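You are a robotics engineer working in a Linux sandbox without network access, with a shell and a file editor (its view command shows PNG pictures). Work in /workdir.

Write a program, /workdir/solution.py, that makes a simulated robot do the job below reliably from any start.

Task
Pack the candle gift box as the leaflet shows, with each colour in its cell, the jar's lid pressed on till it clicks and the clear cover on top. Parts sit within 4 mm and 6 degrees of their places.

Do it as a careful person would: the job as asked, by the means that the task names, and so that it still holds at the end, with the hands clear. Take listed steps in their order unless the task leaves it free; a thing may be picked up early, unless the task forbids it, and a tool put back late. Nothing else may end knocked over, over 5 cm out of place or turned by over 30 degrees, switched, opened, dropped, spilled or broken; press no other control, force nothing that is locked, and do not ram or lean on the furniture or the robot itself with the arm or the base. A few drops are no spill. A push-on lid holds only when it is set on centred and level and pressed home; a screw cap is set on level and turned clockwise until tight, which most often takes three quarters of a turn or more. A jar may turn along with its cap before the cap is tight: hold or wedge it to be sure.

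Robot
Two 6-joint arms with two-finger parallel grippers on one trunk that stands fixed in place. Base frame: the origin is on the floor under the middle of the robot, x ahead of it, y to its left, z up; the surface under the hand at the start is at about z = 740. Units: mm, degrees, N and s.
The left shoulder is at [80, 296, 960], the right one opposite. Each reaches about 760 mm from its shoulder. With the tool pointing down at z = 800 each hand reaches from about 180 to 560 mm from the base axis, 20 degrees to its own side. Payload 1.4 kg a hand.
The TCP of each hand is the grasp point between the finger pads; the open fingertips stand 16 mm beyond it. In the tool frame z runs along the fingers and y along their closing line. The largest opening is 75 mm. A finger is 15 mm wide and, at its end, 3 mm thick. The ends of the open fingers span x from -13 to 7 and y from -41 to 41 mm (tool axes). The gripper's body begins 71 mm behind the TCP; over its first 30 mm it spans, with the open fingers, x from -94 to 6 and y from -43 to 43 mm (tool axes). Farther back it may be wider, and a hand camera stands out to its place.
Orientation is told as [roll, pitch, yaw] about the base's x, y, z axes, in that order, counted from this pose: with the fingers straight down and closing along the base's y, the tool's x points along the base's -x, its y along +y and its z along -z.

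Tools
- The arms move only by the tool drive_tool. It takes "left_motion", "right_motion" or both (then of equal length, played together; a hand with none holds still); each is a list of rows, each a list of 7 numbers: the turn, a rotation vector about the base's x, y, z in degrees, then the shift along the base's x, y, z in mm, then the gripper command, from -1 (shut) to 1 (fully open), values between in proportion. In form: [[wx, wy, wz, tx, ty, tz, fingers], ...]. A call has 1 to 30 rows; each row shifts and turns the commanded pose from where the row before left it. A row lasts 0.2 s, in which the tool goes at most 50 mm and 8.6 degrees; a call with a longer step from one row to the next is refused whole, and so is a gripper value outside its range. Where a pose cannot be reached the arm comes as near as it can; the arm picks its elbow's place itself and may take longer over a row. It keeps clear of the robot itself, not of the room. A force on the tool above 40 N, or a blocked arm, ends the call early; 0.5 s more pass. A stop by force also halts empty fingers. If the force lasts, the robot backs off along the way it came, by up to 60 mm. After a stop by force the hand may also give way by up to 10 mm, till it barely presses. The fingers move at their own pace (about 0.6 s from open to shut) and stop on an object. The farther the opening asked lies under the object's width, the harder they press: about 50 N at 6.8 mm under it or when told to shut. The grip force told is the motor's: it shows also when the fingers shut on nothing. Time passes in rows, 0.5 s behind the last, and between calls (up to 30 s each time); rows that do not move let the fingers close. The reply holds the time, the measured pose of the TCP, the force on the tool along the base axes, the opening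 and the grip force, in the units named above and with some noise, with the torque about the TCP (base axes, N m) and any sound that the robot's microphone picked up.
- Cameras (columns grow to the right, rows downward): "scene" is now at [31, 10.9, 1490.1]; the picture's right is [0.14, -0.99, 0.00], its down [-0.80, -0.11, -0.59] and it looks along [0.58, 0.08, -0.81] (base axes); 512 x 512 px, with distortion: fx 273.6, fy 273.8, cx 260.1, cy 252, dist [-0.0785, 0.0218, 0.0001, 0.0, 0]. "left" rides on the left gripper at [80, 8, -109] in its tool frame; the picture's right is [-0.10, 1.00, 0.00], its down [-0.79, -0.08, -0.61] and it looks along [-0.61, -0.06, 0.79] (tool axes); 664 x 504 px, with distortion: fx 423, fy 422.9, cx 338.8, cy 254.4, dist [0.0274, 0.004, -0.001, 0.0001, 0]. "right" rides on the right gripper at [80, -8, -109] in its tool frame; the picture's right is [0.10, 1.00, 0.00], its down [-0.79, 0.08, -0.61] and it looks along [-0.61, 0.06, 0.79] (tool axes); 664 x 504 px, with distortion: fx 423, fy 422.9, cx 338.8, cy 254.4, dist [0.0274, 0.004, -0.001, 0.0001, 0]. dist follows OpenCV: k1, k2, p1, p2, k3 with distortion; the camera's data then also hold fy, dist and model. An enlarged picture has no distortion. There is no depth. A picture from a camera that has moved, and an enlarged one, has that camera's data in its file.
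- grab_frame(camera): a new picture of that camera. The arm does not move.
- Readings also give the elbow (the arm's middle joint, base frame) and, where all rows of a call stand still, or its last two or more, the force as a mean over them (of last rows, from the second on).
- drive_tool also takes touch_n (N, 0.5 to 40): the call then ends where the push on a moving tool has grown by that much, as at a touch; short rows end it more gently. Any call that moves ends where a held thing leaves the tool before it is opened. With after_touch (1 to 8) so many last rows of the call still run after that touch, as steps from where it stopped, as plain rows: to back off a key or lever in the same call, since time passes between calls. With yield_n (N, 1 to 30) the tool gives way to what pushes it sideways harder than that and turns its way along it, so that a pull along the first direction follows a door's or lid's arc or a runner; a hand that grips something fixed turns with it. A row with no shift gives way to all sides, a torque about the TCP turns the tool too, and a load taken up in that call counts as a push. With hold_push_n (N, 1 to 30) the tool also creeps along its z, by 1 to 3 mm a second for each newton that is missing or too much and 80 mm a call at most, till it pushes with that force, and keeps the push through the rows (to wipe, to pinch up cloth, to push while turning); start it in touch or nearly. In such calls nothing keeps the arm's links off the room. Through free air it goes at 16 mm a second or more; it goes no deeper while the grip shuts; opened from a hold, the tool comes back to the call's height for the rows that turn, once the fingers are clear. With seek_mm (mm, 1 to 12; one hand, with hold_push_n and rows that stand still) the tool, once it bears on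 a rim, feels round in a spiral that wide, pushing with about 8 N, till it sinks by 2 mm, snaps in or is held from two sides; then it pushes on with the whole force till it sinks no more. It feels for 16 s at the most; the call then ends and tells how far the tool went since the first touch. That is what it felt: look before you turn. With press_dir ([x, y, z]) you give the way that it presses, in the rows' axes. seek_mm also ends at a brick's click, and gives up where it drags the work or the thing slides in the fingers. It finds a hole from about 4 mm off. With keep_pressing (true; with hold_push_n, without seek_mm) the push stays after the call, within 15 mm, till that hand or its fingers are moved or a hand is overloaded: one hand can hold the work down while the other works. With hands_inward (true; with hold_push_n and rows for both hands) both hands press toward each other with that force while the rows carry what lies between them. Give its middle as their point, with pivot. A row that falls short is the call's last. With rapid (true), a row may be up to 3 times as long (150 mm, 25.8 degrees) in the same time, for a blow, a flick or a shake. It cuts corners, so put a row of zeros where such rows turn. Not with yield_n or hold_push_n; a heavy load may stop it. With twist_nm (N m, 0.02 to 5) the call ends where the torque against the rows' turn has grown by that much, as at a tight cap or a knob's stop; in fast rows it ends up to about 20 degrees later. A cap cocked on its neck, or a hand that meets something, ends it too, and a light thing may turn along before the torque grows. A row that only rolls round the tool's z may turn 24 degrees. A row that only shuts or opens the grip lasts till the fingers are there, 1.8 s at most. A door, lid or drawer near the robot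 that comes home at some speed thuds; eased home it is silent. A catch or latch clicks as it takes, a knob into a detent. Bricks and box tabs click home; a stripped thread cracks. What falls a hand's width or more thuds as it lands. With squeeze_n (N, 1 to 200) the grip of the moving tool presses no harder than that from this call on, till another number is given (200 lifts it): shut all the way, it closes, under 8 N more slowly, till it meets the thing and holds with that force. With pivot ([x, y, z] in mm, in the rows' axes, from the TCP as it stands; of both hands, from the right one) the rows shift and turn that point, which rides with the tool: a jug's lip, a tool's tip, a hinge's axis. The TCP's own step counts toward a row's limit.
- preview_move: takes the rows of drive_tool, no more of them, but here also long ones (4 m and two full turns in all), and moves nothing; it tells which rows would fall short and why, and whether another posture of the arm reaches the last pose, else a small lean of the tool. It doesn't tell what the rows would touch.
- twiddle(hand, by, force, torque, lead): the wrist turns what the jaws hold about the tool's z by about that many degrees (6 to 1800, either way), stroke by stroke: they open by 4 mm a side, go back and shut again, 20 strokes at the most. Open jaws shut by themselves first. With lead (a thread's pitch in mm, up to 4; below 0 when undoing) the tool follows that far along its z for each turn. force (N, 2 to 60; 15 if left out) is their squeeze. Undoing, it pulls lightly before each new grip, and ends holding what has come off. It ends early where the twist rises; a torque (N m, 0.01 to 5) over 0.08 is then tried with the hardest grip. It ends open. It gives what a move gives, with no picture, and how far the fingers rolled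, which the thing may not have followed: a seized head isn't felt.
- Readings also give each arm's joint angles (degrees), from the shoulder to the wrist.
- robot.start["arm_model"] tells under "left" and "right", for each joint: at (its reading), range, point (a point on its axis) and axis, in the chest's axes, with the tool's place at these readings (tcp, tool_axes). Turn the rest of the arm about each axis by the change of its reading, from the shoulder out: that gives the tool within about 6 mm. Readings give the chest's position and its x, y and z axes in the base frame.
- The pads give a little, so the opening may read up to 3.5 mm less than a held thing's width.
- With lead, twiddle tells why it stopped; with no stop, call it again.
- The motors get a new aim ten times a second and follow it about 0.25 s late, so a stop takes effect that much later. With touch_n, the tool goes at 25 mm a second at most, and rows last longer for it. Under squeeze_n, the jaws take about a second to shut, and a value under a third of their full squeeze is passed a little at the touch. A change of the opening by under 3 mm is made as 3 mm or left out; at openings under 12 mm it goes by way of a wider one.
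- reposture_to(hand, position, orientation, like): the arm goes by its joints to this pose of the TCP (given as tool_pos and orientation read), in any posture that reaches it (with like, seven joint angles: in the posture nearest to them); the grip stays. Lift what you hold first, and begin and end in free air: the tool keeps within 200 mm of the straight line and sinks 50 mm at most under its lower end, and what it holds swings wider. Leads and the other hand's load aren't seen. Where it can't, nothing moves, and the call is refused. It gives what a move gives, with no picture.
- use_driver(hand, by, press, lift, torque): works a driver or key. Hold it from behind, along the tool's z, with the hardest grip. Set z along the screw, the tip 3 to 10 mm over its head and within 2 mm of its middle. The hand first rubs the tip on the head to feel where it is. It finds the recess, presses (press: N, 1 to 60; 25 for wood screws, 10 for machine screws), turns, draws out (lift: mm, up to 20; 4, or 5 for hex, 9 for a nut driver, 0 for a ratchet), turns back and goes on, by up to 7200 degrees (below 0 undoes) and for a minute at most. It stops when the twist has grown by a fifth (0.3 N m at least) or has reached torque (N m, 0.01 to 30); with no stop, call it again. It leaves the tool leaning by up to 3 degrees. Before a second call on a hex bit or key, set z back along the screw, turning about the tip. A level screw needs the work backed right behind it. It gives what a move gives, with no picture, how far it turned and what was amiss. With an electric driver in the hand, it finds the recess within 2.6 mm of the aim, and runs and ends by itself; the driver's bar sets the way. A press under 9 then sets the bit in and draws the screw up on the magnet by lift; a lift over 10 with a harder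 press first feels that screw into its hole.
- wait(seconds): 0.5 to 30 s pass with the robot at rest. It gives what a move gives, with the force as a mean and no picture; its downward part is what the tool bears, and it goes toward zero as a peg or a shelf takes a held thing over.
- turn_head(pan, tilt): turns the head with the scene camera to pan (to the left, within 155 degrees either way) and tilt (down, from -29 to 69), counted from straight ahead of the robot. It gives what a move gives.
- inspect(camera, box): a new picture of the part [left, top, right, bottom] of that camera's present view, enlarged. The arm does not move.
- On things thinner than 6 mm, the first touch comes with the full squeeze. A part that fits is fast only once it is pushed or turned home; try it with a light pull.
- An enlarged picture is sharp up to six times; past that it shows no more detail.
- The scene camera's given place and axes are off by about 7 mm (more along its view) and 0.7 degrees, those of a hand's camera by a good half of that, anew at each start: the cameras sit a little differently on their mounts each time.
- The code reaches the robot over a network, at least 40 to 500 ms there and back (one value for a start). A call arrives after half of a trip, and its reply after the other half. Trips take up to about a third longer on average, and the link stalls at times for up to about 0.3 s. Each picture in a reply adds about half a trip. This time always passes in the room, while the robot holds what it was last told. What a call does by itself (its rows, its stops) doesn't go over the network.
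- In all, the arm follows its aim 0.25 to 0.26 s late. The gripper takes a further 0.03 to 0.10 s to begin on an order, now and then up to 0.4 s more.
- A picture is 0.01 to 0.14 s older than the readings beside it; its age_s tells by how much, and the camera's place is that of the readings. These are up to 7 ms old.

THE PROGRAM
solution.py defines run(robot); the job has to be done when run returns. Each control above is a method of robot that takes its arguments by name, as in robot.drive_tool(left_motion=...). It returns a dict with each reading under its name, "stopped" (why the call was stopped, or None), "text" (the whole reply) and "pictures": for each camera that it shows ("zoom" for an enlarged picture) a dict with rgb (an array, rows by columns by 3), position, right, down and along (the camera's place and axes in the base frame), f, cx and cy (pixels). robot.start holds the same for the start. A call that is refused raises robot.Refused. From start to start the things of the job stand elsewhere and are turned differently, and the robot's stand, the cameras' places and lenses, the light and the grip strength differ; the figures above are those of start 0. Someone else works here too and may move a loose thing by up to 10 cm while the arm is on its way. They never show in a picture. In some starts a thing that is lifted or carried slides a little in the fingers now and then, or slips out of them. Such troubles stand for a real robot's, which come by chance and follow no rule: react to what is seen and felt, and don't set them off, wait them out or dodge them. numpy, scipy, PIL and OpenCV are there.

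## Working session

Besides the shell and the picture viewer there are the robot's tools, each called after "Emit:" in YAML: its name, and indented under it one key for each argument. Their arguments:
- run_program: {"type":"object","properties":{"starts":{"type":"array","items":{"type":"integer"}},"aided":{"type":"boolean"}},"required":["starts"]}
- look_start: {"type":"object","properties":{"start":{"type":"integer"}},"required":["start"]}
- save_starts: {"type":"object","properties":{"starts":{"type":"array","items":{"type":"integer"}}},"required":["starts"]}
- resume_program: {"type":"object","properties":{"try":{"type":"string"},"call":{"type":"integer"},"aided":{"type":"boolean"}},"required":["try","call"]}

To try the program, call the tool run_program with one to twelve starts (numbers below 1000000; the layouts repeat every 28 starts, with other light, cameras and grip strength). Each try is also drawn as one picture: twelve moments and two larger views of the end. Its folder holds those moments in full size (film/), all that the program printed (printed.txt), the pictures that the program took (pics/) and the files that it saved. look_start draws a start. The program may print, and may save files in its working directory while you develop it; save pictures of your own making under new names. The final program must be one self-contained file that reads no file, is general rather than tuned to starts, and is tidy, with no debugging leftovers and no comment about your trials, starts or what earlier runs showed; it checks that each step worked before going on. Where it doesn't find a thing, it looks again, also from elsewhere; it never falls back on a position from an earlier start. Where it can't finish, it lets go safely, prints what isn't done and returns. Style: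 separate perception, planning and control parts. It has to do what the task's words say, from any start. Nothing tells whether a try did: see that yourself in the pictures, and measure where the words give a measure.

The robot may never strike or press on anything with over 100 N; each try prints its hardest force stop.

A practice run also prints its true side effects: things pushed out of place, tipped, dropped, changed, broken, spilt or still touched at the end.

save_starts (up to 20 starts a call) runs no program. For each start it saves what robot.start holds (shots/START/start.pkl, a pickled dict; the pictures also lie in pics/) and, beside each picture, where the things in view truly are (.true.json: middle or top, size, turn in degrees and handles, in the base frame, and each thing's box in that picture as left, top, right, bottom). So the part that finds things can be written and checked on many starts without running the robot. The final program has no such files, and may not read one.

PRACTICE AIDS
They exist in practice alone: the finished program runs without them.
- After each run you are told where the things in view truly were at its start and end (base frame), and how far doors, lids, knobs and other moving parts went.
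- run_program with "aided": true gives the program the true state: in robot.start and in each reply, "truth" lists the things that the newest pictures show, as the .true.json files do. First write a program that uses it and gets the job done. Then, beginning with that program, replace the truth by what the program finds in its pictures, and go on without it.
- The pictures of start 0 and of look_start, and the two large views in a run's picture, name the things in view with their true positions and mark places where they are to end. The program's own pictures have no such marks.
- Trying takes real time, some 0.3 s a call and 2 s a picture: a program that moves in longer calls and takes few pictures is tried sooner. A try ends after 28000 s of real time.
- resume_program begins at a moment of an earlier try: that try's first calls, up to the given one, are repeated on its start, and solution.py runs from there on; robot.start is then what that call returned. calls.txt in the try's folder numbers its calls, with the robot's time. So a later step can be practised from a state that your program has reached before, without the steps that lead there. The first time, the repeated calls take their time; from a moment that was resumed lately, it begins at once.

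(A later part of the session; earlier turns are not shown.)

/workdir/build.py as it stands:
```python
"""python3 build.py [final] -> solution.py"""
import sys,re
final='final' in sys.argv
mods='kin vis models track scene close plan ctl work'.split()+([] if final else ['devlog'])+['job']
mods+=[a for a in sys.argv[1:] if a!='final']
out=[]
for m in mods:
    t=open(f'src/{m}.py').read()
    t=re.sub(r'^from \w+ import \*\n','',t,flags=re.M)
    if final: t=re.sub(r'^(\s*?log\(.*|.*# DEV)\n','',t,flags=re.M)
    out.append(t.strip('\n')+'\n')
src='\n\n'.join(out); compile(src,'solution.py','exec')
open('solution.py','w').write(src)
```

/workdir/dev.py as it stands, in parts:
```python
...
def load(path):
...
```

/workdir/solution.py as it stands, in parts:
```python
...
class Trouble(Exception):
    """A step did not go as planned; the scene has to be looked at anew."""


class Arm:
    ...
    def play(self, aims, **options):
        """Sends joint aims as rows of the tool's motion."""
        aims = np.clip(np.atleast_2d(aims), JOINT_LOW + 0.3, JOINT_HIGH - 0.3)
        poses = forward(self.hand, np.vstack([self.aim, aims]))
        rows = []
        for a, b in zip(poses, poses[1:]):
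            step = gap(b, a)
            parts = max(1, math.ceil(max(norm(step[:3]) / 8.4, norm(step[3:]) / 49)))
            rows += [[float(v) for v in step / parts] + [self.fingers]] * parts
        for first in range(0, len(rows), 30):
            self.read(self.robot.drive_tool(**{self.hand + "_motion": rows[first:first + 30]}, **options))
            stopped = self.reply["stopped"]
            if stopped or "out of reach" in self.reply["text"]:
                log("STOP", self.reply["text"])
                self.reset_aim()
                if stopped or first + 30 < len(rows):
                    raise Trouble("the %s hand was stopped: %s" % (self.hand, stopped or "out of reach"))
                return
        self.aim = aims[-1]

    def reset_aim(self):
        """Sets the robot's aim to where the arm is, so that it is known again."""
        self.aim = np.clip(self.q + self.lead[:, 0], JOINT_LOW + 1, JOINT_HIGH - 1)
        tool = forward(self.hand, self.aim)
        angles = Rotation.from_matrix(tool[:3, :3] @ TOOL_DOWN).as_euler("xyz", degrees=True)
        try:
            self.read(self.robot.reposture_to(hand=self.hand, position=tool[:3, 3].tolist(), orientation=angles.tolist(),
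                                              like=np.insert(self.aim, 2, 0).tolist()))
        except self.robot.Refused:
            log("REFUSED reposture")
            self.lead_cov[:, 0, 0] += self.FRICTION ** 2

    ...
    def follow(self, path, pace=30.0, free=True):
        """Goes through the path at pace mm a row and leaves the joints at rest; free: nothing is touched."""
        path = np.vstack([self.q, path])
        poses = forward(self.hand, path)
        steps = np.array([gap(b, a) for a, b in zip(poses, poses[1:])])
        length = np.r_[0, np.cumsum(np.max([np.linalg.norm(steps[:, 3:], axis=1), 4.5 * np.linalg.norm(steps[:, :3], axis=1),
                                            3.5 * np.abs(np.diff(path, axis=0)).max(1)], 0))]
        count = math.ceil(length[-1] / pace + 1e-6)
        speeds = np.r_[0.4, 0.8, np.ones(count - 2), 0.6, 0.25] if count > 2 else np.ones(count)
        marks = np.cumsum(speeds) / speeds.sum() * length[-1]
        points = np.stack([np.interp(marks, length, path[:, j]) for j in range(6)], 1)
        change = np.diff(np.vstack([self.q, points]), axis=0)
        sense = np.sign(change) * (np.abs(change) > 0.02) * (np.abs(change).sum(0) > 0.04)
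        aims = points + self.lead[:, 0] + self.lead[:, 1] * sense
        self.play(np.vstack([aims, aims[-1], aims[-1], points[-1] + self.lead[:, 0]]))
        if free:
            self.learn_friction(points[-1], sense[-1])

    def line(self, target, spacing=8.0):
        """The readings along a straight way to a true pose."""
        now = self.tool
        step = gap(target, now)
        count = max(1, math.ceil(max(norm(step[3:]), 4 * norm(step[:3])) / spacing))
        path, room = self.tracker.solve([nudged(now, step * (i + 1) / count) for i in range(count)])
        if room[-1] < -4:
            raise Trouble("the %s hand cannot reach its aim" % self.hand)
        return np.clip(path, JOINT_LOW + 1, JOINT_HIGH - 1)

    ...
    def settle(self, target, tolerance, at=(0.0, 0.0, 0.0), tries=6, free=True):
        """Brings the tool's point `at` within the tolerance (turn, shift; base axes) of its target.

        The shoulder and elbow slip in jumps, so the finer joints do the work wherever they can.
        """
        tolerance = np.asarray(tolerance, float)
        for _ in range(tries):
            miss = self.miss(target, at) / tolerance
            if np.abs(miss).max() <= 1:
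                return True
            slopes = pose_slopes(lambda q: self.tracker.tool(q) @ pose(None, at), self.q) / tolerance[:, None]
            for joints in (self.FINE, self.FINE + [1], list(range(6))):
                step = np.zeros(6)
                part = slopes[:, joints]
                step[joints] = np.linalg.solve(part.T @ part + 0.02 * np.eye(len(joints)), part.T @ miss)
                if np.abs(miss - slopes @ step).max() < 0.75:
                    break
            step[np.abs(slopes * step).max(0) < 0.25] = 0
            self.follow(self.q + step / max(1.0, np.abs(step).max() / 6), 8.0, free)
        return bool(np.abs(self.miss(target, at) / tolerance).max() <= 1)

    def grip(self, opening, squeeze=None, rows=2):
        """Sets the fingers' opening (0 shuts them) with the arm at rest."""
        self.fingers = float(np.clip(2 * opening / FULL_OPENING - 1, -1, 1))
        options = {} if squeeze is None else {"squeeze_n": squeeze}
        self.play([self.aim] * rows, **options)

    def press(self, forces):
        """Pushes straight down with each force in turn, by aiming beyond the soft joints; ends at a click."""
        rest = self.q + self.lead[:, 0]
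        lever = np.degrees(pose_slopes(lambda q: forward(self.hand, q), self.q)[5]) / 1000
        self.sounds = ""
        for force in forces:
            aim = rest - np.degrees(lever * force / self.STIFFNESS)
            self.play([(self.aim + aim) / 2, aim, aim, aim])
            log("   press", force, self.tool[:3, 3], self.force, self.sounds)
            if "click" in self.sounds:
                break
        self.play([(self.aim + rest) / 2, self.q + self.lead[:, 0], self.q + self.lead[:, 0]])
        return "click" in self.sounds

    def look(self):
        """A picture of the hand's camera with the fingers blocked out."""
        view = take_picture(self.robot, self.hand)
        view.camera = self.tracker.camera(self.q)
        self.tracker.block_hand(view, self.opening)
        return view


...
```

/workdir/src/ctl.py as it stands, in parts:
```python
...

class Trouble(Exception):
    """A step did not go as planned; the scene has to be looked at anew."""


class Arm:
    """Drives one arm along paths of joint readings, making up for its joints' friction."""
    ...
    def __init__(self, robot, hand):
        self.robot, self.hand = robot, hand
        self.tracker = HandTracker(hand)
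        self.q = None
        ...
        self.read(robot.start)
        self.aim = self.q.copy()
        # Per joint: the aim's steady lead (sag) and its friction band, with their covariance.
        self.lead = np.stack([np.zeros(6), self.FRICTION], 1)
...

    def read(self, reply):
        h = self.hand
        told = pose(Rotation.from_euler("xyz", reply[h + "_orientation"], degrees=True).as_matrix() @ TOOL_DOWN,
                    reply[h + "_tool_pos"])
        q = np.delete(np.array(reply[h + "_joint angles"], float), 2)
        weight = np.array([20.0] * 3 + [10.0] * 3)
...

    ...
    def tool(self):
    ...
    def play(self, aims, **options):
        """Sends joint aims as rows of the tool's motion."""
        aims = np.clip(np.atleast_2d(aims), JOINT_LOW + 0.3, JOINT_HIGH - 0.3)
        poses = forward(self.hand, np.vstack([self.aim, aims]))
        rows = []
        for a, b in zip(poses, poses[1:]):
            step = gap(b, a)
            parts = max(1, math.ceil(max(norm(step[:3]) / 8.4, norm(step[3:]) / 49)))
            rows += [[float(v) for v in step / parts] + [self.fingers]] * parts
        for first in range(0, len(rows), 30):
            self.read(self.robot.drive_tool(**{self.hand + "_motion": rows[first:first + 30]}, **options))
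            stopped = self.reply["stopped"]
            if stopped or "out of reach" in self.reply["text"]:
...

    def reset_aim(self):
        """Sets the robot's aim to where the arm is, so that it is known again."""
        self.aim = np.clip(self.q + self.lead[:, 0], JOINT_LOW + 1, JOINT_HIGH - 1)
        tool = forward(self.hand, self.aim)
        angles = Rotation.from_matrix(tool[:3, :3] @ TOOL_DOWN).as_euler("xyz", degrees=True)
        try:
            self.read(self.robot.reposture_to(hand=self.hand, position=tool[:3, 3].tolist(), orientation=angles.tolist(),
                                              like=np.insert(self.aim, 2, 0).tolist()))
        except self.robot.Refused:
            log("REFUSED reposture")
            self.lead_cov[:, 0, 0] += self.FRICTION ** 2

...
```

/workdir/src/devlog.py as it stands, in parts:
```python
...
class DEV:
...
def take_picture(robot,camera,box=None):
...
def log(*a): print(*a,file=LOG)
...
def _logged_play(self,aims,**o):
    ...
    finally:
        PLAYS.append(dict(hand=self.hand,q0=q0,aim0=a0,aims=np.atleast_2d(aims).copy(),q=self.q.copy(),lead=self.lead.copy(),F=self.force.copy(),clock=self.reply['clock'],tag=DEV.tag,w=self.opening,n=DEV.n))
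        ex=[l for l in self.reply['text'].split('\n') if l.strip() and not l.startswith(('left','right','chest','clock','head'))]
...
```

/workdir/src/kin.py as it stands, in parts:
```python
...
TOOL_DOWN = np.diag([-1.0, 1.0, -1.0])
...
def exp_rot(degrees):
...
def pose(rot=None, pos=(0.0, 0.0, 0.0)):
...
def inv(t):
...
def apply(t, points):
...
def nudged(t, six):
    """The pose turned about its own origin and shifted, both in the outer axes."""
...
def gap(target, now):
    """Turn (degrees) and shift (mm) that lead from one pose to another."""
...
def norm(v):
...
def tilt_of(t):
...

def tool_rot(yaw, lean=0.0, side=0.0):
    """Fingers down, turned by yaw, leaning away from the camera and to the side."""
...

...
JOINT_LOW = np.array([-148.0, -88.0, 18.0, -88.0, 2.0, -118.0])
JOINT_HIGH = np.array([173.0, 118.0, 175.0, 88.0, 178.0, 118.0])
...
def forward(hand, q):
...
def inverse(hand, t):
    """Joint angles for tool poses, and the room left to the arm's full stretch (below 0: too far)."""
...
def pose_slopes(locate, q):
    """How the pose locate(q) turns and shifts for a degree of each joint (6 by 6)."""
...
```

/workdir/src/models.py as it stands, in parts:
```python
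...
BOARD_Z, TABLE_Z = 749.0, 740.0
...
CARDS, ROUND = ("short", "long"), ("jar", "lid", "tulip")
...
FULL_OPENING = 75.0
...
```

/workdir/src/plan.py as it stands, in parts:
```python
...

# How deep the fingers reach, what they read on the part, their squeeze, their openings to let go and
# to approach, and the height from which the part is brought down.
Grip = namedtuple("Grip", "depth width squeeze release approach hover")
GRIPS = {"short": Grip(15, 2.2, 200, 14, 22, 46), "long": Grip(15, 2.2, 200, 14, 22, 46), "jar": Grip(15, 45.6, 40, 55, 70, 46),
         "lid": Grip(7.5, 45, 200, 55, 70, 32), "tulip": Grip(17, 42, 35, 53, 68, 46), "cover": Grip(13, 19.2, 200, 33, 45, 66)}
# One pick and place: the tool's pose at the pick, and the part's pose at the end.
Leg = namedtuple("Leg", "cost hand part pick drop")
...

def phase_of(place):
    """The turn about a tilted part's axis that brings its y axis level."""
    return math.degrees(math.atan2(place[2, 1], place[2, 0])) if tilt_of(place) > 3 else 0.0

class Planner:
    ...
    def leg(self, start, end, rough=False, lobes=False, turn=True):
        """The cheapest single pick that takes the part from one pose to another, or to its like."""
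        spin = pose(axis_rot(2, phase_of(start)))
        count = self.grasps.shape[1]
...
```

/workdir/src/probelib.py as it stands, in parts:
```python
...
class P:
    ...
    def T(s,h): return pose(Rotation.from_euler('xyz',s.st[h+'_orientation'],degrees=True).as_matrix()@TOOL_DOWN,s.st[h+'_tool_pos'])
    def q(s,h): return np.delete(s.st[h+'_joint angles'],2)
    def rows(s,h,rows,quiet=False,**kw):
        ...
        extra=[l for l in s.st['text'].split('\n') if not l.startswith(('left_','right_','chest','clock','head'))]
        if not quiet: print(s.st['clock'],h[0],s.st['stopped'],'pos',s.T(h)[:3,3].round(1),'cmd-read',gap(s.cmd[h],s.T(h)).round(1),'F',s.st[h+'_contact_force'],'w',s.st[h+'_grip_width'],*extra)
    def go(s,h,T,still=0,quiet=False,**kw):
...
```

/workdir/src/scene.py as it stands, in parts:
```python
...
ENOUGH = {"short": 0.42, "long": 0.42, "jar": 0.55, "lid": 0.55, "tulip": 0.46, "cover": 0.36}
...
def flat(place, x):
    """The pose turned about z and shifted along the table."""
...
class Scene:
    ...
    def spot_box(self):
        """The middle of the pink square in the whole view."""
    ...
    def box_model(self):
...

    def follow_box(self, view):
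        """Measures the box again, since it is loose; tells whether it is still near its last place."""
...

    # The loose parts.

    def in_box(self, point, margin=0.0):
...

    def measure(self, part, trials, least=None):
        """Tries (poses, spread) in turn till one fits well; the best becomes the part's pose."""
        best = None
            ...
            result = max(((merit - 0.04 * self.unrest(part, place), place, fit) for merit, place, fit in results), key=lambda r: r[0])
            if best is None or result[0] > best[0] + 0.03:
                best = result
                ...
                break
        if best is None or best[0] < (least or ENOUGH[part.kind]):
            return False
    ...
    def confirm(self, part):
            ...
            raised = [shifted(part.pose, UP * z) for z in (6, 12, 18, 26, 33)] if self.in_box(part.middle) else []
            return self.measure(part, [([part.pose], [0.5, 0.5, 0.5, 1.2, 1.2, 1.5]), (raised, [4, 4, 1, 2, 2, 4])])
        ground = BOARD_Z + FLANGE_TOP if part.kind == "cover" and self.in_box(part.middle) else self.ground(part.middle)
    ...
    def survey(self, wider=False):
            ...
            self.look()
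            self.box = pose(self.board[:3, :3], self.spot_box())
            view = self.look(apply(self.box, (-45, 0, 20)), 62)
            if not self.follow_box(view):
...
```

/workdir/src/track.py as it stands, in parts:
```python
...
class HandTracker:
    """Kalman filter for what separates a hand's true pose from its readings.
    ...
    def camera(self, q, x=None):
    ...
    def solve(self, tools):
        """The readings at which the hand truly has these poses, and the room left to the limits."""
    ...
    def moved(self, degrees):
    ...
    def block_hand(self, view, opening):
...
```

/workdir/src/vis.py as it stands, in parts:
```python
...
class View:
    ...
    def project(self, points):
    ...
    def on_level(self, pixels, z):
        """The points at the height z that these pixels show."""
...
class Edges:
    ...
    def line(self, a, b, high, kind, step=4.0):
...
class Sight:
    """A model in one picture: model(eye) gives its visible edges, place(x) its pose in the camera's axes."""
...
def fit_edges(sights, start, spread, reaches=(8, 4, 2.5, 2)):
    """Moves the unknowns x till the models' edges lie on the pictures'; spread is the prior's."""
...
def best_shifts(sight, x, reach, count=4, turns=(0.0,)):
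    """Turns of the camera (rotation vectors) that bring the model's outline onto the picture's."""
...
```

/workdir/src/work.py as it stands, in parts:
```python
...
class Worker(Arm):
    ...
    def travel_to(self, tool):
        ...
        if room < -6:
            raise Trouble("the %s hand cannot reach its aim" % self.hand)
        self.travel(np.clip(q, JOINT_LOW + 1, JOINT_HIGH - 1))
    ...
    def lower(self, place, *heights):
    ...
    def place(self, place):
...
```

```bash
cd /workdir
python3 - <<'EOF'
t=open('src/ctl.py').read()
old=t[t.index("        poses = forward(self.hand, np.vstack([self.aim, aims]))"):t.index("        for first in range(0, len(rows), 30):")]
new='''        rows = []
        for target in forward(self.hand, aims):
            step = gap(target, self.command)
            for left in range(max(1, math.ceil(max(norm(step[:3]) / 8.4, norm(step[3:]) / 49))), 0, -1):
                row = np.round(gap(target, self.command) / left / ROW_GRAIN) * ROW_GRAIN
                self.command = nudged(self.command, row)
                rows.append(row.tolist() + [self.fingers])
'''
t=t.replace(old,new)
t=t.replace('''class Trouble(Exception):''','''# The robot takes a row's turn and shift in steps of this size.
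ROW_GRAIN = np.array([0.01] * 3 + [0.1] * 3)


class Trouble(Exception):''')
t=t.replace('''        self.aim = self.q.copy()
''','''        self.aim, self.command = self.q.copy(), forward(hand, self.q)
''')
old=t[t.index("        tool = forward(self.hand, self.aim)\n        angles"):t.index("        except self.robot.Refused:")]
new='''        tool = forward(self.hand, self.aim)
        angles = Rotation.from_matrix(tool[:3, :3] @ TOOL_DOWN).as_euler("xyz", degrees=True).round(1)
        self.command = told_pose(tool[:3, 3].round(1), angles)
        try:
            self.read(self.robot.reposture_to(hand=self.hand, position=self.command[:3, 3].tolist(), orientation=angles.tolist(),
                                              like=np.insert(self.aim, 2, 0).tolist()))
'''
t=t.replace(old,new)
old=t[t.index("        told = pose(Rotation"):t.index("        q = np.delete")]
t=t.replace(old,'''        told = told_pose(reply[h + "_tool_pos"], reply[h + "_orientation"])
''')
open('src/ctl.py','w').write(t)
t=open('src/kin.py').read()
t=t.replace('''def tool_rot(yaw''','''def told_pose(position, orientation):
    return pose(Rotation.from_euler("xyz", orientation, degrees=True).as_matrix() @ TOOL_DOWN, position)


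def tool_rot(yaw''')
open('src/kin.py','w').write(t)
EOF
cat > src/p9.py <<'EOF'
from job import *
def run(robot):
    rec=[]; rng=np.random.default_rng(int(robot.start['left_tool_pos'][0]*10))
    a=Arm(robot,'left'); a.reset_aim()
    def P(aims,tag,**k):
        q0=a.q.copy(); a0=a.aim.copy(); a.play(aims)
        rec.append(dict(tag=tag,q0=q0,aim0=a0,aims=np.atleast_2d(aims).copy(),q=a.q.copy(),clock=a.reply['clock'],**k))
    try:
        c=inverse('left',pose(tool_rot(-30,20),(470,110,900)))[0]
        P(np.linspace(a.aim,c,10)[1:],'go'); P([c,c,c],'go')
        band=np.array([.4,1.2,.8,.7,.6,.55]); sag=np.array([0,.2,.12,0,0,0])
        for i in range(330):
            hold=i%3+1
            amp=band*rng.uniform(*[(1.0,4.0),(.8,2.8),(.8,2.4)][hold-1],size=6)*np.where(rng.random(6)<.5+np.clip((c-a.q)/8,-.45,.45),1,-1)
            if i%5<3: amp[1:3]=0
            elif i%5==3: amp[2:4]=0
            else: amp[[1,3]]=0
            b=a.q+sag
            P([b+amp]*hold+[b],'pulse',amp=amp,hold=hold)
    finally:
        pickle.dump(rec,open('rec.pkl','wb'))
EOF
python3 build.py p9
```

```text
(no output)
```

Emit:
run_program:
  starts: [0,3]

```text
start 0: the program ran to its end; ended at 455 s after 333 calls; force stops 0; side effects: none; picture: runs/017_start0/film.png
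truly, at the start (base frame, mm): short card divider middle [483.0, 245.0, 766.0], turned 0.0 degrees; short card divider middle [483.0, 212.0, 766.0], turned 0.0 degrees; long card divider middle [483.0, 179.0, 766.0], turned 0.0 degrees; long card divider middle [483.0, 146.0, 766.0], turned 0.0 degrees; pink tulip gift candle middle [534.0, -355.0, 776.0], turned 131.0 degrees; pink tulip gift candle middle [327.0, -172.0, 776.0], turned 146.0 degrees; green tulip gift candle middle [342.0, 179.0, 776.0], turned -109.0 degrees; green tulip gift candle middle [369.0, -352.0, 776.0], turned 131.0 degrees; orange tulip gift candle middle [508.0, -228.0, 776.0], turned -141.0 degrees; orange tulip gift candle middle [342.0, -32.0, 776.0], turned 176.0 degrees; blue tulip gift candle middle [311.0, -279.0, 776.0], turned 117.0 degrees; blue tulip gift candle middle [518.0, -135.0, 776.0], turned -90.0 degrees; white jar candle middle [403.0, -194.0, 773.0], turned -4.0 degrees; clear box cover middle [412.0, 436.0, 794.0], turned 82.0 degrees; wooden jar lid middle [438.0, -360.0, 757.0], turned 90.0 degrees; gift box board middle [448.0, 40.0, 751.0], turned -90.0 degrees
truly, at the end (base frame, mm): short card divider middle [483.0, 245.0, 766.0], turned 0.0 degrees; short card divider middle [483.0, 212.0, 766.0], turned 0.0 degrees; long card divider middle [483.0, 179.0, 766.0], turned 0.0 degrees; long card divider middle [483.0, 146.0, 766.0], turned 0.0 degrees; pink tulip gift candle middle [534.0, -355.0, 776.0], turned 131.0 degrees; pink tulip gift candle middle [327.0, -172.0, 776.0], turned 146.0 degrees; green tulip gift candle middle [342.0, 179.0, 776.0], turned -109.0 degrees; green tulip gift candle middle [369.0, -352.0, 776.0], turned 131.0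 degrees; orange tulip gift candle middle [508.0, -228.0, 776.0], turned -141.0 degrees; orange tulip gift candle middle [342.0, -32.0, 776.0], turned 176.0 degrees; blue tulip gift candle middle [311.0, -279.0, 776.0], turned 117.0 degrees; blue tulip gift candle middle [518.0, -135.0, 776.0], turned -90.0 degrees; white jar candle middle [403.0, -194.0, 773.0], turned -4.0 degrees; clear box cover middle [412.0, 436.0, 794.0], turned 82.0 degrees; wooden jar lid middle [438.0, -360.0, 757.0], turned 90.0 degrees; gift box board middle [448.0, 40.0, 751.0], turned -90.0 degrees

start 3: the program ran to its end; ended at 408 s after 333 calls; force stops 0; side effects: none; picture: runs/017_start3/film.png
truly, at the start (base frame, mm): short card divider middle [483.0, 195.0, 766.0], turned 0.0 degrees; short card divider middle [483.0, 162.0, 766.0], turned 0.0 degrees; long card divider middle [483.0, 129.0, 766.0], turned 0.0 degrees; long card divider middle [483.0, 96.0, 766.0], turned 0.0 degrees; pink tulip gift candle middle [410.0, -185.0, 776.0], turned -39.0 degrees; pink tulip gift candle middle [275.0, -100.0, 767.0], turned -166.0 degrees; green tulip gift candle middle [280.0, -199.0, 767.0], turned -152.0 degrees; green tulip gift candle middle [349.0, -277.0, 776.0], turned 22.0 degrees; orange tulip gift candle middle [456.0, -418.0, 776.0], turned -90.0 degrees; orange tulip gift candle middle [381.0, -438.0, 776.0], turned -56.0 degrees; blue tulip gift candle middle [277.0, -398.0, 767.0], turned -153.0 degrees; blue tulip gift candle middle [514.0, -305.0, 776.0], turned 112.0 degrees; white jar candle middle [438.0, -261.0, 773.0], turned -90.0 degrees; clear box cover middle [481.0, 360.0, 794.0], turned 157.0 degrees; wooden jar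 lid middle [542.0, -413.0, 757.0], turned 131.0 degrees
truly, at the end (base frame, mm): short card divider middle [483.0, 195.0, 766.0], turned 0.0 degrees; short card divider middle [483.0, 162.0, 766.0], turned 0.0 degrees; long card divider middle [483.0, 129.0, 766.0], turned 0.0 degrees; long card divider middle [483.0, 96.0, 766.0], turned 0.0 degrees; pink tulip gift candle middle [410.0, -185.0, 776.0], turned -39.0 degrees; pink tulip gift candle middle [275.0, -100.0, 767.0], turned -166.0 degrees; green tulip gift candle middle [280.0, -199.0, 767.0], turned -152.0 degrees; green tulip gift candle middle [349.0, -277.0, 776.0], turned 22.0 degrees; orange tulip gift candle middle [456.0, -418.0, 776.0], turned -90.0 degrees; orange tulip gift candle middle [381.0, -438.0, 776.0], turned -56.0 degrees; blue tulip gift candle middle [277.0, -398.0, 767.0], turned -153.0 degrees; blue tulip gift candle middle [514.0, -305.0, 776.0], turned 112.0 degrees; white jar candle middle [438.0, -261.0, 773.0], turned -90.0 degrees; clear box cover middle [481.0, 360.0, 794.0], turned 157.0 degrees; wooden jar lid middle [542.0, -413.0, 757.0], turned 131.0 degrees; gift box board middle [448.0, -10.0, 751.0], turned -90.0 degrees
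```

```bash
cd /workdir; cat > /tmp/f6.py <<'EOF'
import sys,pickle; sys.path.insert(0,'src')
from kin import *
np.set_printoptions(precision=2,suppress=True,linewidth=200)
from PIL import Image, ImageDraw
im=Image.new('RGB',(1500,900),'white'); d=ImageDraw.Draw(im)
band=np.array([.4,1.2,.8,.7,.6,.55])
for st,cols in ((0,('red','orange')),(3,('blue','green'))):
    rec=[r for r in pickle.load(open(f'runs/017_start{st}/rec.pkl','rb')) if r['tag']=='pulse']
    A=np.array([r['amp'] for r in rec]); D=np.array([r['q']-r['q0'] for r in rec]); H=np.array([r['hold'] for r in rec])
    print(st,'idle moves sd',[D[A[:,j]==0,j].std().round(3) for j in (1,2,3)],[np.abs(D[A[:,j]==0,j]).max().round(2) for j in (1,2,3)])
    for h in (1,2,3):
        for j in range(6):
            x0,y0=j*250,h*300-20; s=240/band[j]/4; sy=250/band[j]/3
            d.rectangle([x0,y0-270,x0+245,y0],outline='gray'); d.text((x0+5,y0-265),'J%d hold %d (grid 0.5 deg)'%(j+1,h),fill='black')
            if st==0:
                for g in np.arange(.5,4*band[j],.5): d.line([x0+g*s,y0,x0+g*s,y0-270],fill='#eee')
                for g in np.arange(.5,3*band[j],.5): d.line([x0,y0-g*sy,x0+245,y0-g*sy],fill='#eee')
            for a,v in zip(A[H==h,j],D[H==h,j]):
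                if a: x,y=x0+abs(a)*s,y0-v*np.sign(a)*sy; d.ellipse([x-2,y-2,x+2,y+2],fill=cols[int(a<0)])
im.save('/tmp/o.png')
EOF
python3 /tmp/f6.py
```

```text
0 idle moves sd [np.float64(0.04), np.float64(0.057), np.float64(0.101)] [np.float64(0.28), np.float64(0.4), np.float64(0.66)]
3 idle moves sd [np.float64(0.04), np.float64(0.061), np.float64(0.052)] [np.float64(0.25), np.float64(0.3), np.float64(0.2)]
```

View /tmp/o.png

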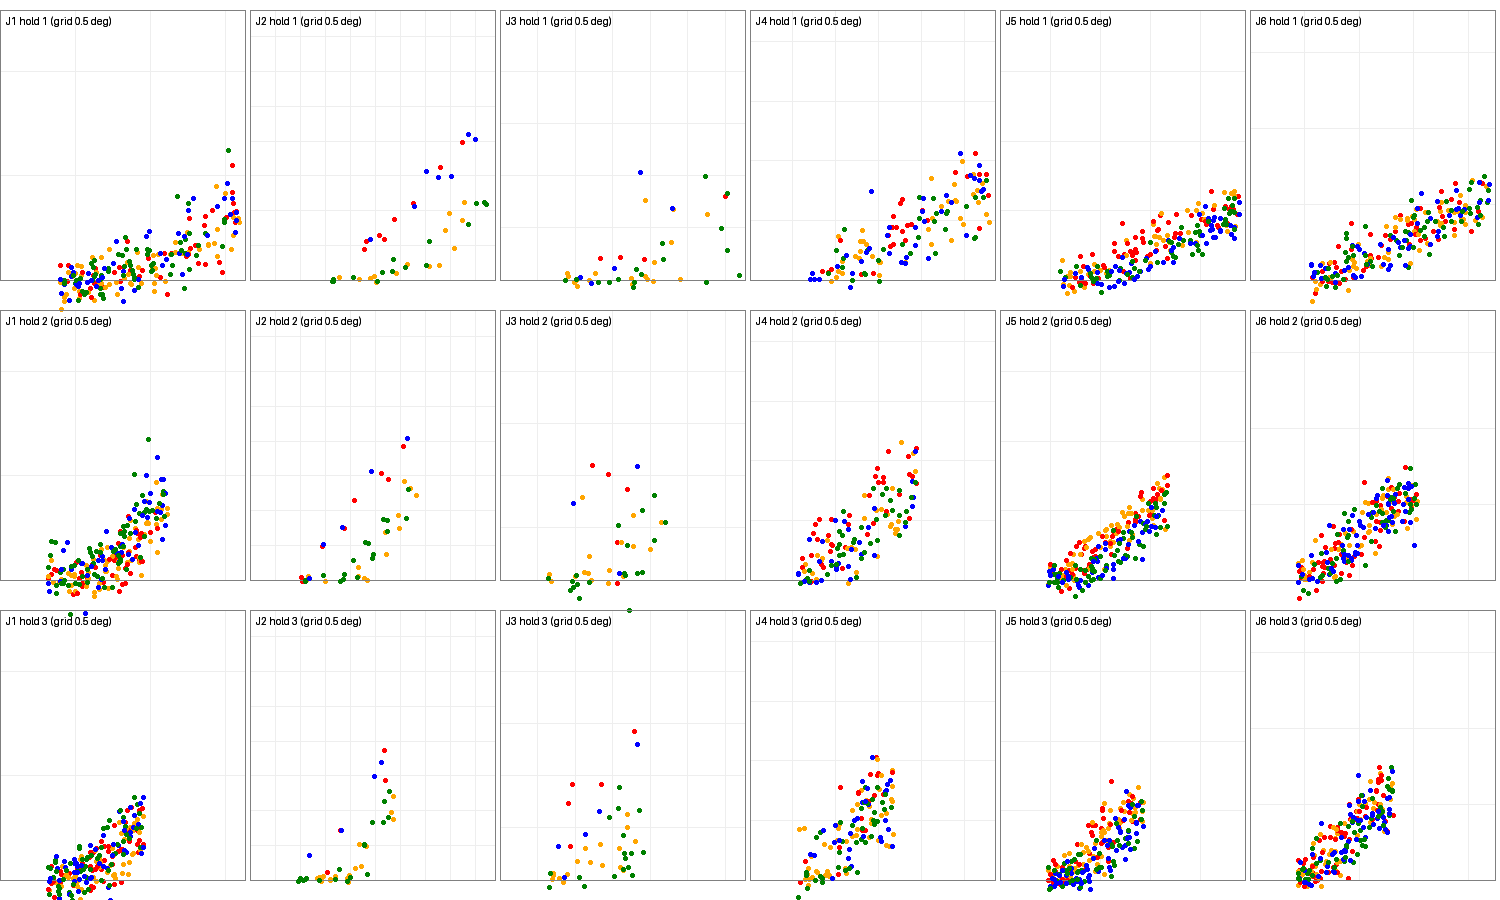

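```bash
cd /workdir
cat > src/ctl.py <<'EOF'
from plan import *
from close import *

# ---------------------------------------------------------------- control: the arm's soft joints

# The robot takes a row's turn and shift in steps of this size.
ROW_GRAIN = np.array([0.01] * 3 + [0.1] * 3)
STIFFNESS = np.array([80.0, 80.0, 80.0, 20.0, 10.0, 10.0])


class Trouble(Exception):
    """A step did not go as planned; the scene has to be looked at anew."""


class Lag:
    """Kalman filter for how far the joints stay behind their aims.

    State: the mass at the hand that the motors do not allow for, a bias of each joint, and its friction band.
    """

    BAND = np.array([0.4, 1.2, 0.78, 0.62, 0.6, 0.56])
    UNLOADED, LOADED = np.array([[1, 0.41, 1, 0.85, 1, 1], [0, 0.2, 0, 0.13, 0, 0]])
    SCATTER = np.array([0.12, 0.25, 0.35, 0.25, 0.13, 0.13])
    # A short kick of the aim moves a joint by a share of what lies beyond so many friction bands.
    KICK_FROM, KICK_SHARE = np.array([[1.6, 1.7, 2.0, 1.2, 1.25, 1.1], [0.33, 0.6, 0.5, 0.42, 0.3, 0.32]])

    def __init__(self, hand):
        self.hand = hand
        self.x = np.r_[0.08, np.zeros(6), self.BAND]
        self.cov = np.diag(np.r_[0.08, np.full(6, 0.08), 0.15 * self.BAND] ** 2)

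    def per_newton(self, q):
        """The degrees by which each joint has to be aimed higher for a newton that weighs on the hand."""
        tools = forward(self.hand, np.asarray(q)[..., None, :] + 0.05 * np.vstack([np.zeros(6), np.eye(6)]))
        height = tools[..., 2, 3]
        return np.degrees(np.degrees(height[..., 1:] - height[..., :1]) / 50 / STIFFNESS)

    def terms(self, q, sense):
        weight = 9.81 * self.per_newton(q)
        band = sense * (self.UNLOADED + self.LOADED * np.abs(weight))
        return np.concatenate([weight[..., None], np.ones_like(weight)[..., None] * np.eye(6), band[..., None] * np.eye(6)], -1)

    def aims(self, q, sense=0.0):
        """The aims at which the joints rest at q, or arrive there moving in that sense."""
        return q + self.terms(q, sense) @ self.x

    def kick(self, q, step, boost):
        return self.aims(q, np.sign(step) * (self.KICK_FROM + boost)) + step / self.KICK_SHARE

    def learn(self, q, aim, sense):
        self.cov += np.diag(np.r_[0.004, np.full(6, 0.01), 0.01 * self.BAND] ** 2)
        for j, row in zip(np.flatnonzero(sense), self.terms(q, sense)[sense != 0]):
            variance = row @ self.cov @ row + self.SCATTER[j] ** 2
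            gain = self.cov @ row / variance
            self.x += gain * np.clip(aim[j] - q[j] - row @ self.x, *np.array([-2, 2]) * math.sqrt(variance))
            self.cov -= np.outer(gain, row @ self.cov)

    def take_on(self, mass):
        self.x[0] += mass
        self.cov[0, 0] += (0.3 * mass) ** 2


class Arm:
    """Drives one arm along paths of joint readings, making up for its joints' lag."""

    FINE = [0, 3, 4, 5]

    def __init__(self, robot, hand):
        self.robot, self.hand = robot, hand
        self.tracker, self.lag = HandTracker(hand), Lag(hand)
        self.q = None
        self.fingers = 1.0
        self.load = None
        self.sounds = ""
        self.read(robot.start)
        self.aim, self.command = self.q.copy(), forward(hand, self.q)

    def read(self, reply):
        h = self.hand
        told = told_pose(reply[h + "_tool_pos"], reply[h + "_orientation"])
        q = np.delete(np.array(reply[h + "_joint angles"], float), 2)
        weight = np.array([20.0] * 3 + [10.0] * 3)
        slopes = pose_slopes(lambda at: forward(h, at), q) * weight[:, None]
        q += np.linalg.solve(slopes.T @ slopes + 100 * np.eye(6), slopes.T @ (gap(told, forward(h, q)) * weight))
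        if self.q is not None:
            self.tracker.moved(np.abs(q - self.q).sum())
        self.q, self.reply = q, reply
        self.opening = float(reply[h + "_grip_width"])
        self.force = np.array(reply[h + "_contact_force"], float)  # DEV
        self.sounds += "".join(line for line in reply["text"].lower().splitlines() if "sound" in line or "hear" in line)

    @property
    def tool(self):
        return self.tracker.tool(self.q)

    def play(self, aims, **options):
        """Sends joint aims as rows of the tool's motion."""
        aims = np.clip(np.atleast_2d(aims), JOINT_LOW + 0.3, JOINT_HIGH - 0.3)
        rows = []
        for target in forward(self.hand, aims):
            step = gap(target, self.command)
            for left in range(max(1, math.ceil(max(norm(step[:3]) / 8.4, norm(step[3:]) / 49))), 0, -1):
                row = np.round(gap(target, self.command) / left / ROW_GRAIN) * ROW_GRAIN
                self.command = nudged(self.command, row)
                rows.append(row.tolist() + [self.fingers])
        for first in range(0, len(rows), 30):
            self.read(self.robot.drive_tool(**{self.hand + "_motion": rows[first:first + 30]}, **options))
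            stopped = self.reply["stopped"]
            if stopped or "out of reach" in self.reply["text"]:
                log("STOP", stopped, [l for l in self.reply["text"].splitlines() if "reach" in l], aims[-1])
                self.reset_aim()
                if stopped or first + 30 < len(rows):
                    raise Trouble("the %s hand was stopped: %s" % (self.hand, stopped or "out of reach"))
                return
        self.aim = aims[-1]

    def reset_aim(self):
        """Sets the robot's aim to where the arm is, so that it is known again."""
        self.aim = np.clip(self.lag.aims(self.q), JOINT_LOW + 1, JOINT_HIGH - 1)
        tool = forward(self.hand, self.aim)
        angles = Rotation.from_matrix(tool[:3, :3] @ TOOL_DOWN).as_euler("xyz", degrees=True).round(1)
        self.command = told_pose(tool[:3, 3].round(1), angles)
        try:
            self.read(self.robot.reposture_to(hand=self.hand, position=self.command[:3, 3].tolist(), orientation=angles.tolist(),
                                              like=np.insert(self.aim, 2, 0).tolist()))
        except self.robot.Refused as refusal:
            log("REFUSED reposture", refusal)
            self.lag.cov[1:7, 1:7] += np.diag(Lag.BAND ** 2)

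    def follow(self, path, pace=30.0, free=True):
        """Goes through the path at pace mm a row and leaves the joints at rest; free: nothing is touched."""
        path = np.vstack([self.q, path])
        poses = forward(self.hand, path)
        steps = np.array([gap(b, a) for a, b in zip(poses, poses[1:])])
        length = np.r_[0, np.cumsum(np.max([np.linalg.norm(steps[:, 3:], axis=1), 4.5 * np.linalg.norm(steps[:, :3], axis=1),
                                            3.5 * np.abs(np.diff(path, axis=0)).max(1)], 0))]
        count = math.ceil(length[-1] / pace + 1e-6)
        speeds = np.r_[0.4, 0.8, np.ones(count - 2), 0.6, 0.25] if count > 2 else np.ones(count)
        marks = np.cumsum(speeds) / speeds.sum() * length[-1]
        points = np.stack([np.interp(marks, length, path[:, j]) for j in range(6)], 1)
        change = np.diff(np.vstack([self.q, points]), axis=0)
        sense = np.sign(change) * (np.abs(change) > 0.01) * (np.abs(change).sum(0) > 0.08)
        aims = self.lag.aims(points, sense)
        self.play(np.vstack([aims, aims[-1], aims[-1], self.lag.aims(points[-1])]))
        if free and norm(self.aim - self.lag.aims(points[-1])) < 1e-6:
            self.lag.learn(self.q, aims[-1], sense[-1] * (change[-4:].sum(0) * sense[-1] > 0.8))

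    def line(self, target, spacing=8.0):
        """The readings along a straight way to a true pose."""
        now = self.tool
        step = gap(target, now)
        count = max(1, math.ceil(max(norm(step[3:]), 4 * norm(step[:3])) / spacing))
        path, room = self.tracker.solve([nudged(now, step * (i + 1) / count) for i in range(count)])
        if room[-1] < -4:
            raise Trouble("the %s hand cannot reach its aim" % self.hand)
        return np.clip(path, JOINT_LOW + 1, JOINT_HIGH - 1)

    def go(self, target, pace=12.0, free=True):
        self.follow(self.line(target), pace, free)

    def miss(self, target, at):
        return gap(target @ pose(None, at), self.tool @ pose(None, at))

    def settle(self, target, tolerance, at=(0.0, 0.0, 0.0), tries=8, free=True):
        """Brings the tool's point `at` within the tolerance (turn, shift; base axes) of its target.

        The shoulder and elbow slip in jumps, so the finer joints do the work wherever they can.
        """
        tolerance, boost = np.asarray(tolerance, float), np.zeros(6)
        for tried in range(tries + 1):
            miss = self.miss(target, at) / tolerance
            if np.abs(miss).max() <= 1 or tried == tries:
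                break
            slopes = pose_slopes(lambda q: self.tracker.tool(q) @ pose(None, at), self.q) / tolerance[:, None]
            for joints in (self.FINE, self.FINE + [1], list(range(6))):
                step = np.zeros(6)
                part = slopes[:, joints]
                step[joints] = np.linalg.solve(part.T @ part + 0.02 * np.eye(len(joints)), part.T @ miss)
                if np.abs(miss - slopes @ step).max() < 0.7:
                    break
            step[np.abs(slopes * step).max(0) < 0.3] = 0
            before = self.q
            if np.abs(step).max() > 0.9:
                self.follow(before + step / max(1.0, np.abs(step).max() / 6), 8.0, free)
            else:
                self.play([self.lag.kick(before, step, boost), self.lag.aims(before + step)])
                boost += 0.8 * np.clip(np.abs(step) - np.sign(step) * (self.q - before), -0.3, 0.3) / Lag.BAND
            log("        step", step, self.q - before, miss)
        log("      settle", tried, miss * tolerance)
        return bool(np.abs(miss).max() <= 1)

    def grip(self, opening, squeeze=None, rows=2):
        """Sets the fingers' opening (0 shuts them) with the arm at rest."""
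        self.fingers = float(np.clip(2 * opening / FULL_OPENING - 1, -1, 1))
        options = {} if squeeze is None else {"squeeze_n": squeeze}
        self.play([self.aim] * rows, **options)

    def press(self, forces):
        """Pushes straight down with each force in turn, by aiming beyond the soft joints; ends at a click."""
        rest, per_newton = self.lag.aims(self.q), self.lag.per_newton(self.q)
        self.sounds = ""
        for force in forces:
            aim = rest - force * per_newton
            self.play([(self.aim + aim) / 2, aim, aim, aim])
            log("   press", force, self.tool[:3, 3], self.force, self.sounds)
            if "click" in self.sounds:
                break
        rest = self.lag.aims(self.q)
        self.play([(self.aim + rest) / 2, rest, rest])
        return "click" in self.sounds

    def look(self):
        """A picture of the hand's camera with the fingers blocked out."""
        view = take_picture(self.robot, self.hand)
        view.camera = self.tracker.camera(self.q)
        self.tracker.block_hand(view, self.opening)
        return view
EOF
python3 - <<'EOF'
import re
t=open('src/devlog.py').read()
t=t.replace("lead=self.lead.copy()","lead=self.lag.x.copy()")
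open('src/devlog.py','w').write(t)

t=open('src/plan.py').read()
t=t.replace('''def phase_of(place):
    """The turn about a tilted part's axis that brings its y axis level."""
    return math.degrees(math.atan2(place[2, 1], place[2, 0])) if tilt_of(place) > 3 else 0.0''','''def phase_of(part, place):
    """The turn about a tilted round part's axis that brings its y axis level."""
    return math.degrees(math.atan2(place[2, 1], place[2, 0])) if part.kind in ROUND and tilt_of(place) > 3 else 0.0''')
t=t.replace("phase_of(start)","phase_of(self.part, start)")
t=t.replace('''# How deep the fingers reach, what they read on the part, their squeeze, their openings to let go and
# to approach, and the height from which the part is brought down.
Grip = namedtuple("Grip", "depth width squeeze release approach hover")
GRIPS = {"short": Grip(15, 2.2, 200, 14, 22, 46), "long": Grip(15, 2.2, 200, 14, 22, 46), "jar": Grip(15, 45.6, 40, 55, 70, 46),
         "lid": Grip(7.5, 45, 200, 55, 70, 32), "tulip": Grip(17, 42, 35, 53, 68, 46), "cover": Grip(13, 19.2, 200, 33, 45, 66)}''','''# How deep the fingers reach, what they read on the part, their squeeze, their openings to let go and
# to approach, the height from which the part is brought down, and roughly its mass.
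Grip = namedtuple("Grip", "depth width squeeze release approach hover mass")
GRIPS = {"short": Grip(15, 2.2, 200, 14, 22, 48, 0.01), "long": Grip(15, 2.2, 200, 14, 22, 48, 0.01),
         "jar": Grip(15, 45.6, 40, 55, 70, 46, 0.1), "lid": Grip(7.5, 45, 200, 55, 70, 32, 0.01),
         "tulip": Grip(17, 42, 35, 53, 68, 46, 0.08), "cover": Grip(13, 19.2, 200, 33, 45, 66, 0.06)}''')
open('src/plan.py','w').write(t)

t=open('src/scene.py').read()
old=t[t.index("    def follow_box(self, view):"):t.index("    # The loose parts.")]
new='''    def follow_box(self, view, search=True):
        """Measures the box again, since it is loose, and takes its contents along; tells whether it was found."""
        sight = Sight(view, self.box_model(), lambda x: inv(view.camera) @ flat(self.box, x))
        fit = fit_edges([sight], np.zeros(3), [3, 20, 20], (8, 4, 2.5, 2))
        for yaw in (0, 12, -12, 24, -24) if search else ():
            for turn in best_shifts(sight, np.r_[yaw, 0, 0], 70, 3, (-4, 0, 4)) if fit.share < 0.45 else []:
                pixel = view.project(exp_rot(turn) @ apply(inv(view.camera), self.box[:3, 3]))
                start = np.r_[yaw, (view.on_level(pixel, BOARD_Z) - self.box[:3, 3])[:2]]
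                fit = max(fit, fit_edges([sight], start, [20, 60, 60], (20, 12, 8, 4, 2.5, 2)), key=lambda f: f.score)
        log("   box", view.name, "score %.0f share %.2f" % (fit.score, fit.share), fit.x)
        if fit.share < 0.33 or fit.score < 30:
            return False
        self.move_box(flat(self.box, fit.x))
        return True

    def move_box(self, place):
        for part in self.parts:
            if self.in_box(part.middle):
                part.pose = place @ inv(self.box) @ part.pose
        self.box = place

'''
t=t.replace(old,new)
t=t.replace("            self.box = pose(self.board[:3, :3], self.spot_box())\n","            self.move_box(pose(self.board[:3, :3], self.spot_box()))\n")
t=t.replace('''    def measure(self, part, trials, least=None):
        """Tries (poses, spread) in turn till one fits well; the best becomes the part's pose."""''','''    def measure(self, part, trials, margin=0.03):
        """Tries (poses, spread) in turn till one fits well; a later one has to fit better by the margin."""''')
t=t.replace("result[0] > best[0] + 0.03:","result[0] > best[0] + margin:")
t=t.replace("best[0] < (least or ENOUGH[part.kind]):","best[0] < ENOUGH[part.kind]:")
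t=t.replace("(raised, [4, 4, 1, 2, 2, 4])])","(raised, [1, 4, 1, 2, 2, 4])], 0.12)")
open('src/scene.py','w').write(t)
EOF
grep -n "least" src/scene.py; grep -n "raised" src/scene.py
```

```text
32:def peaks(image, least, apart):
33:    rows, columns = np.nonzero((image > least) & (image >= cv2.dilate(image, np.ones((2 * int(apart) + 1,) * 2))))
388:            raised = [shifted(part.pose, UP * z) for z in (6, 12, 18, 26, 33)] if self.in_box(part.middle) else []
389:            return self.measure(part, [([part.pose], [0.5, 0.5, 0.5, 1.2, 1.2, 1.5]), (raised, [1, 4, 1, 2, 2, 4])], 0.12)
```

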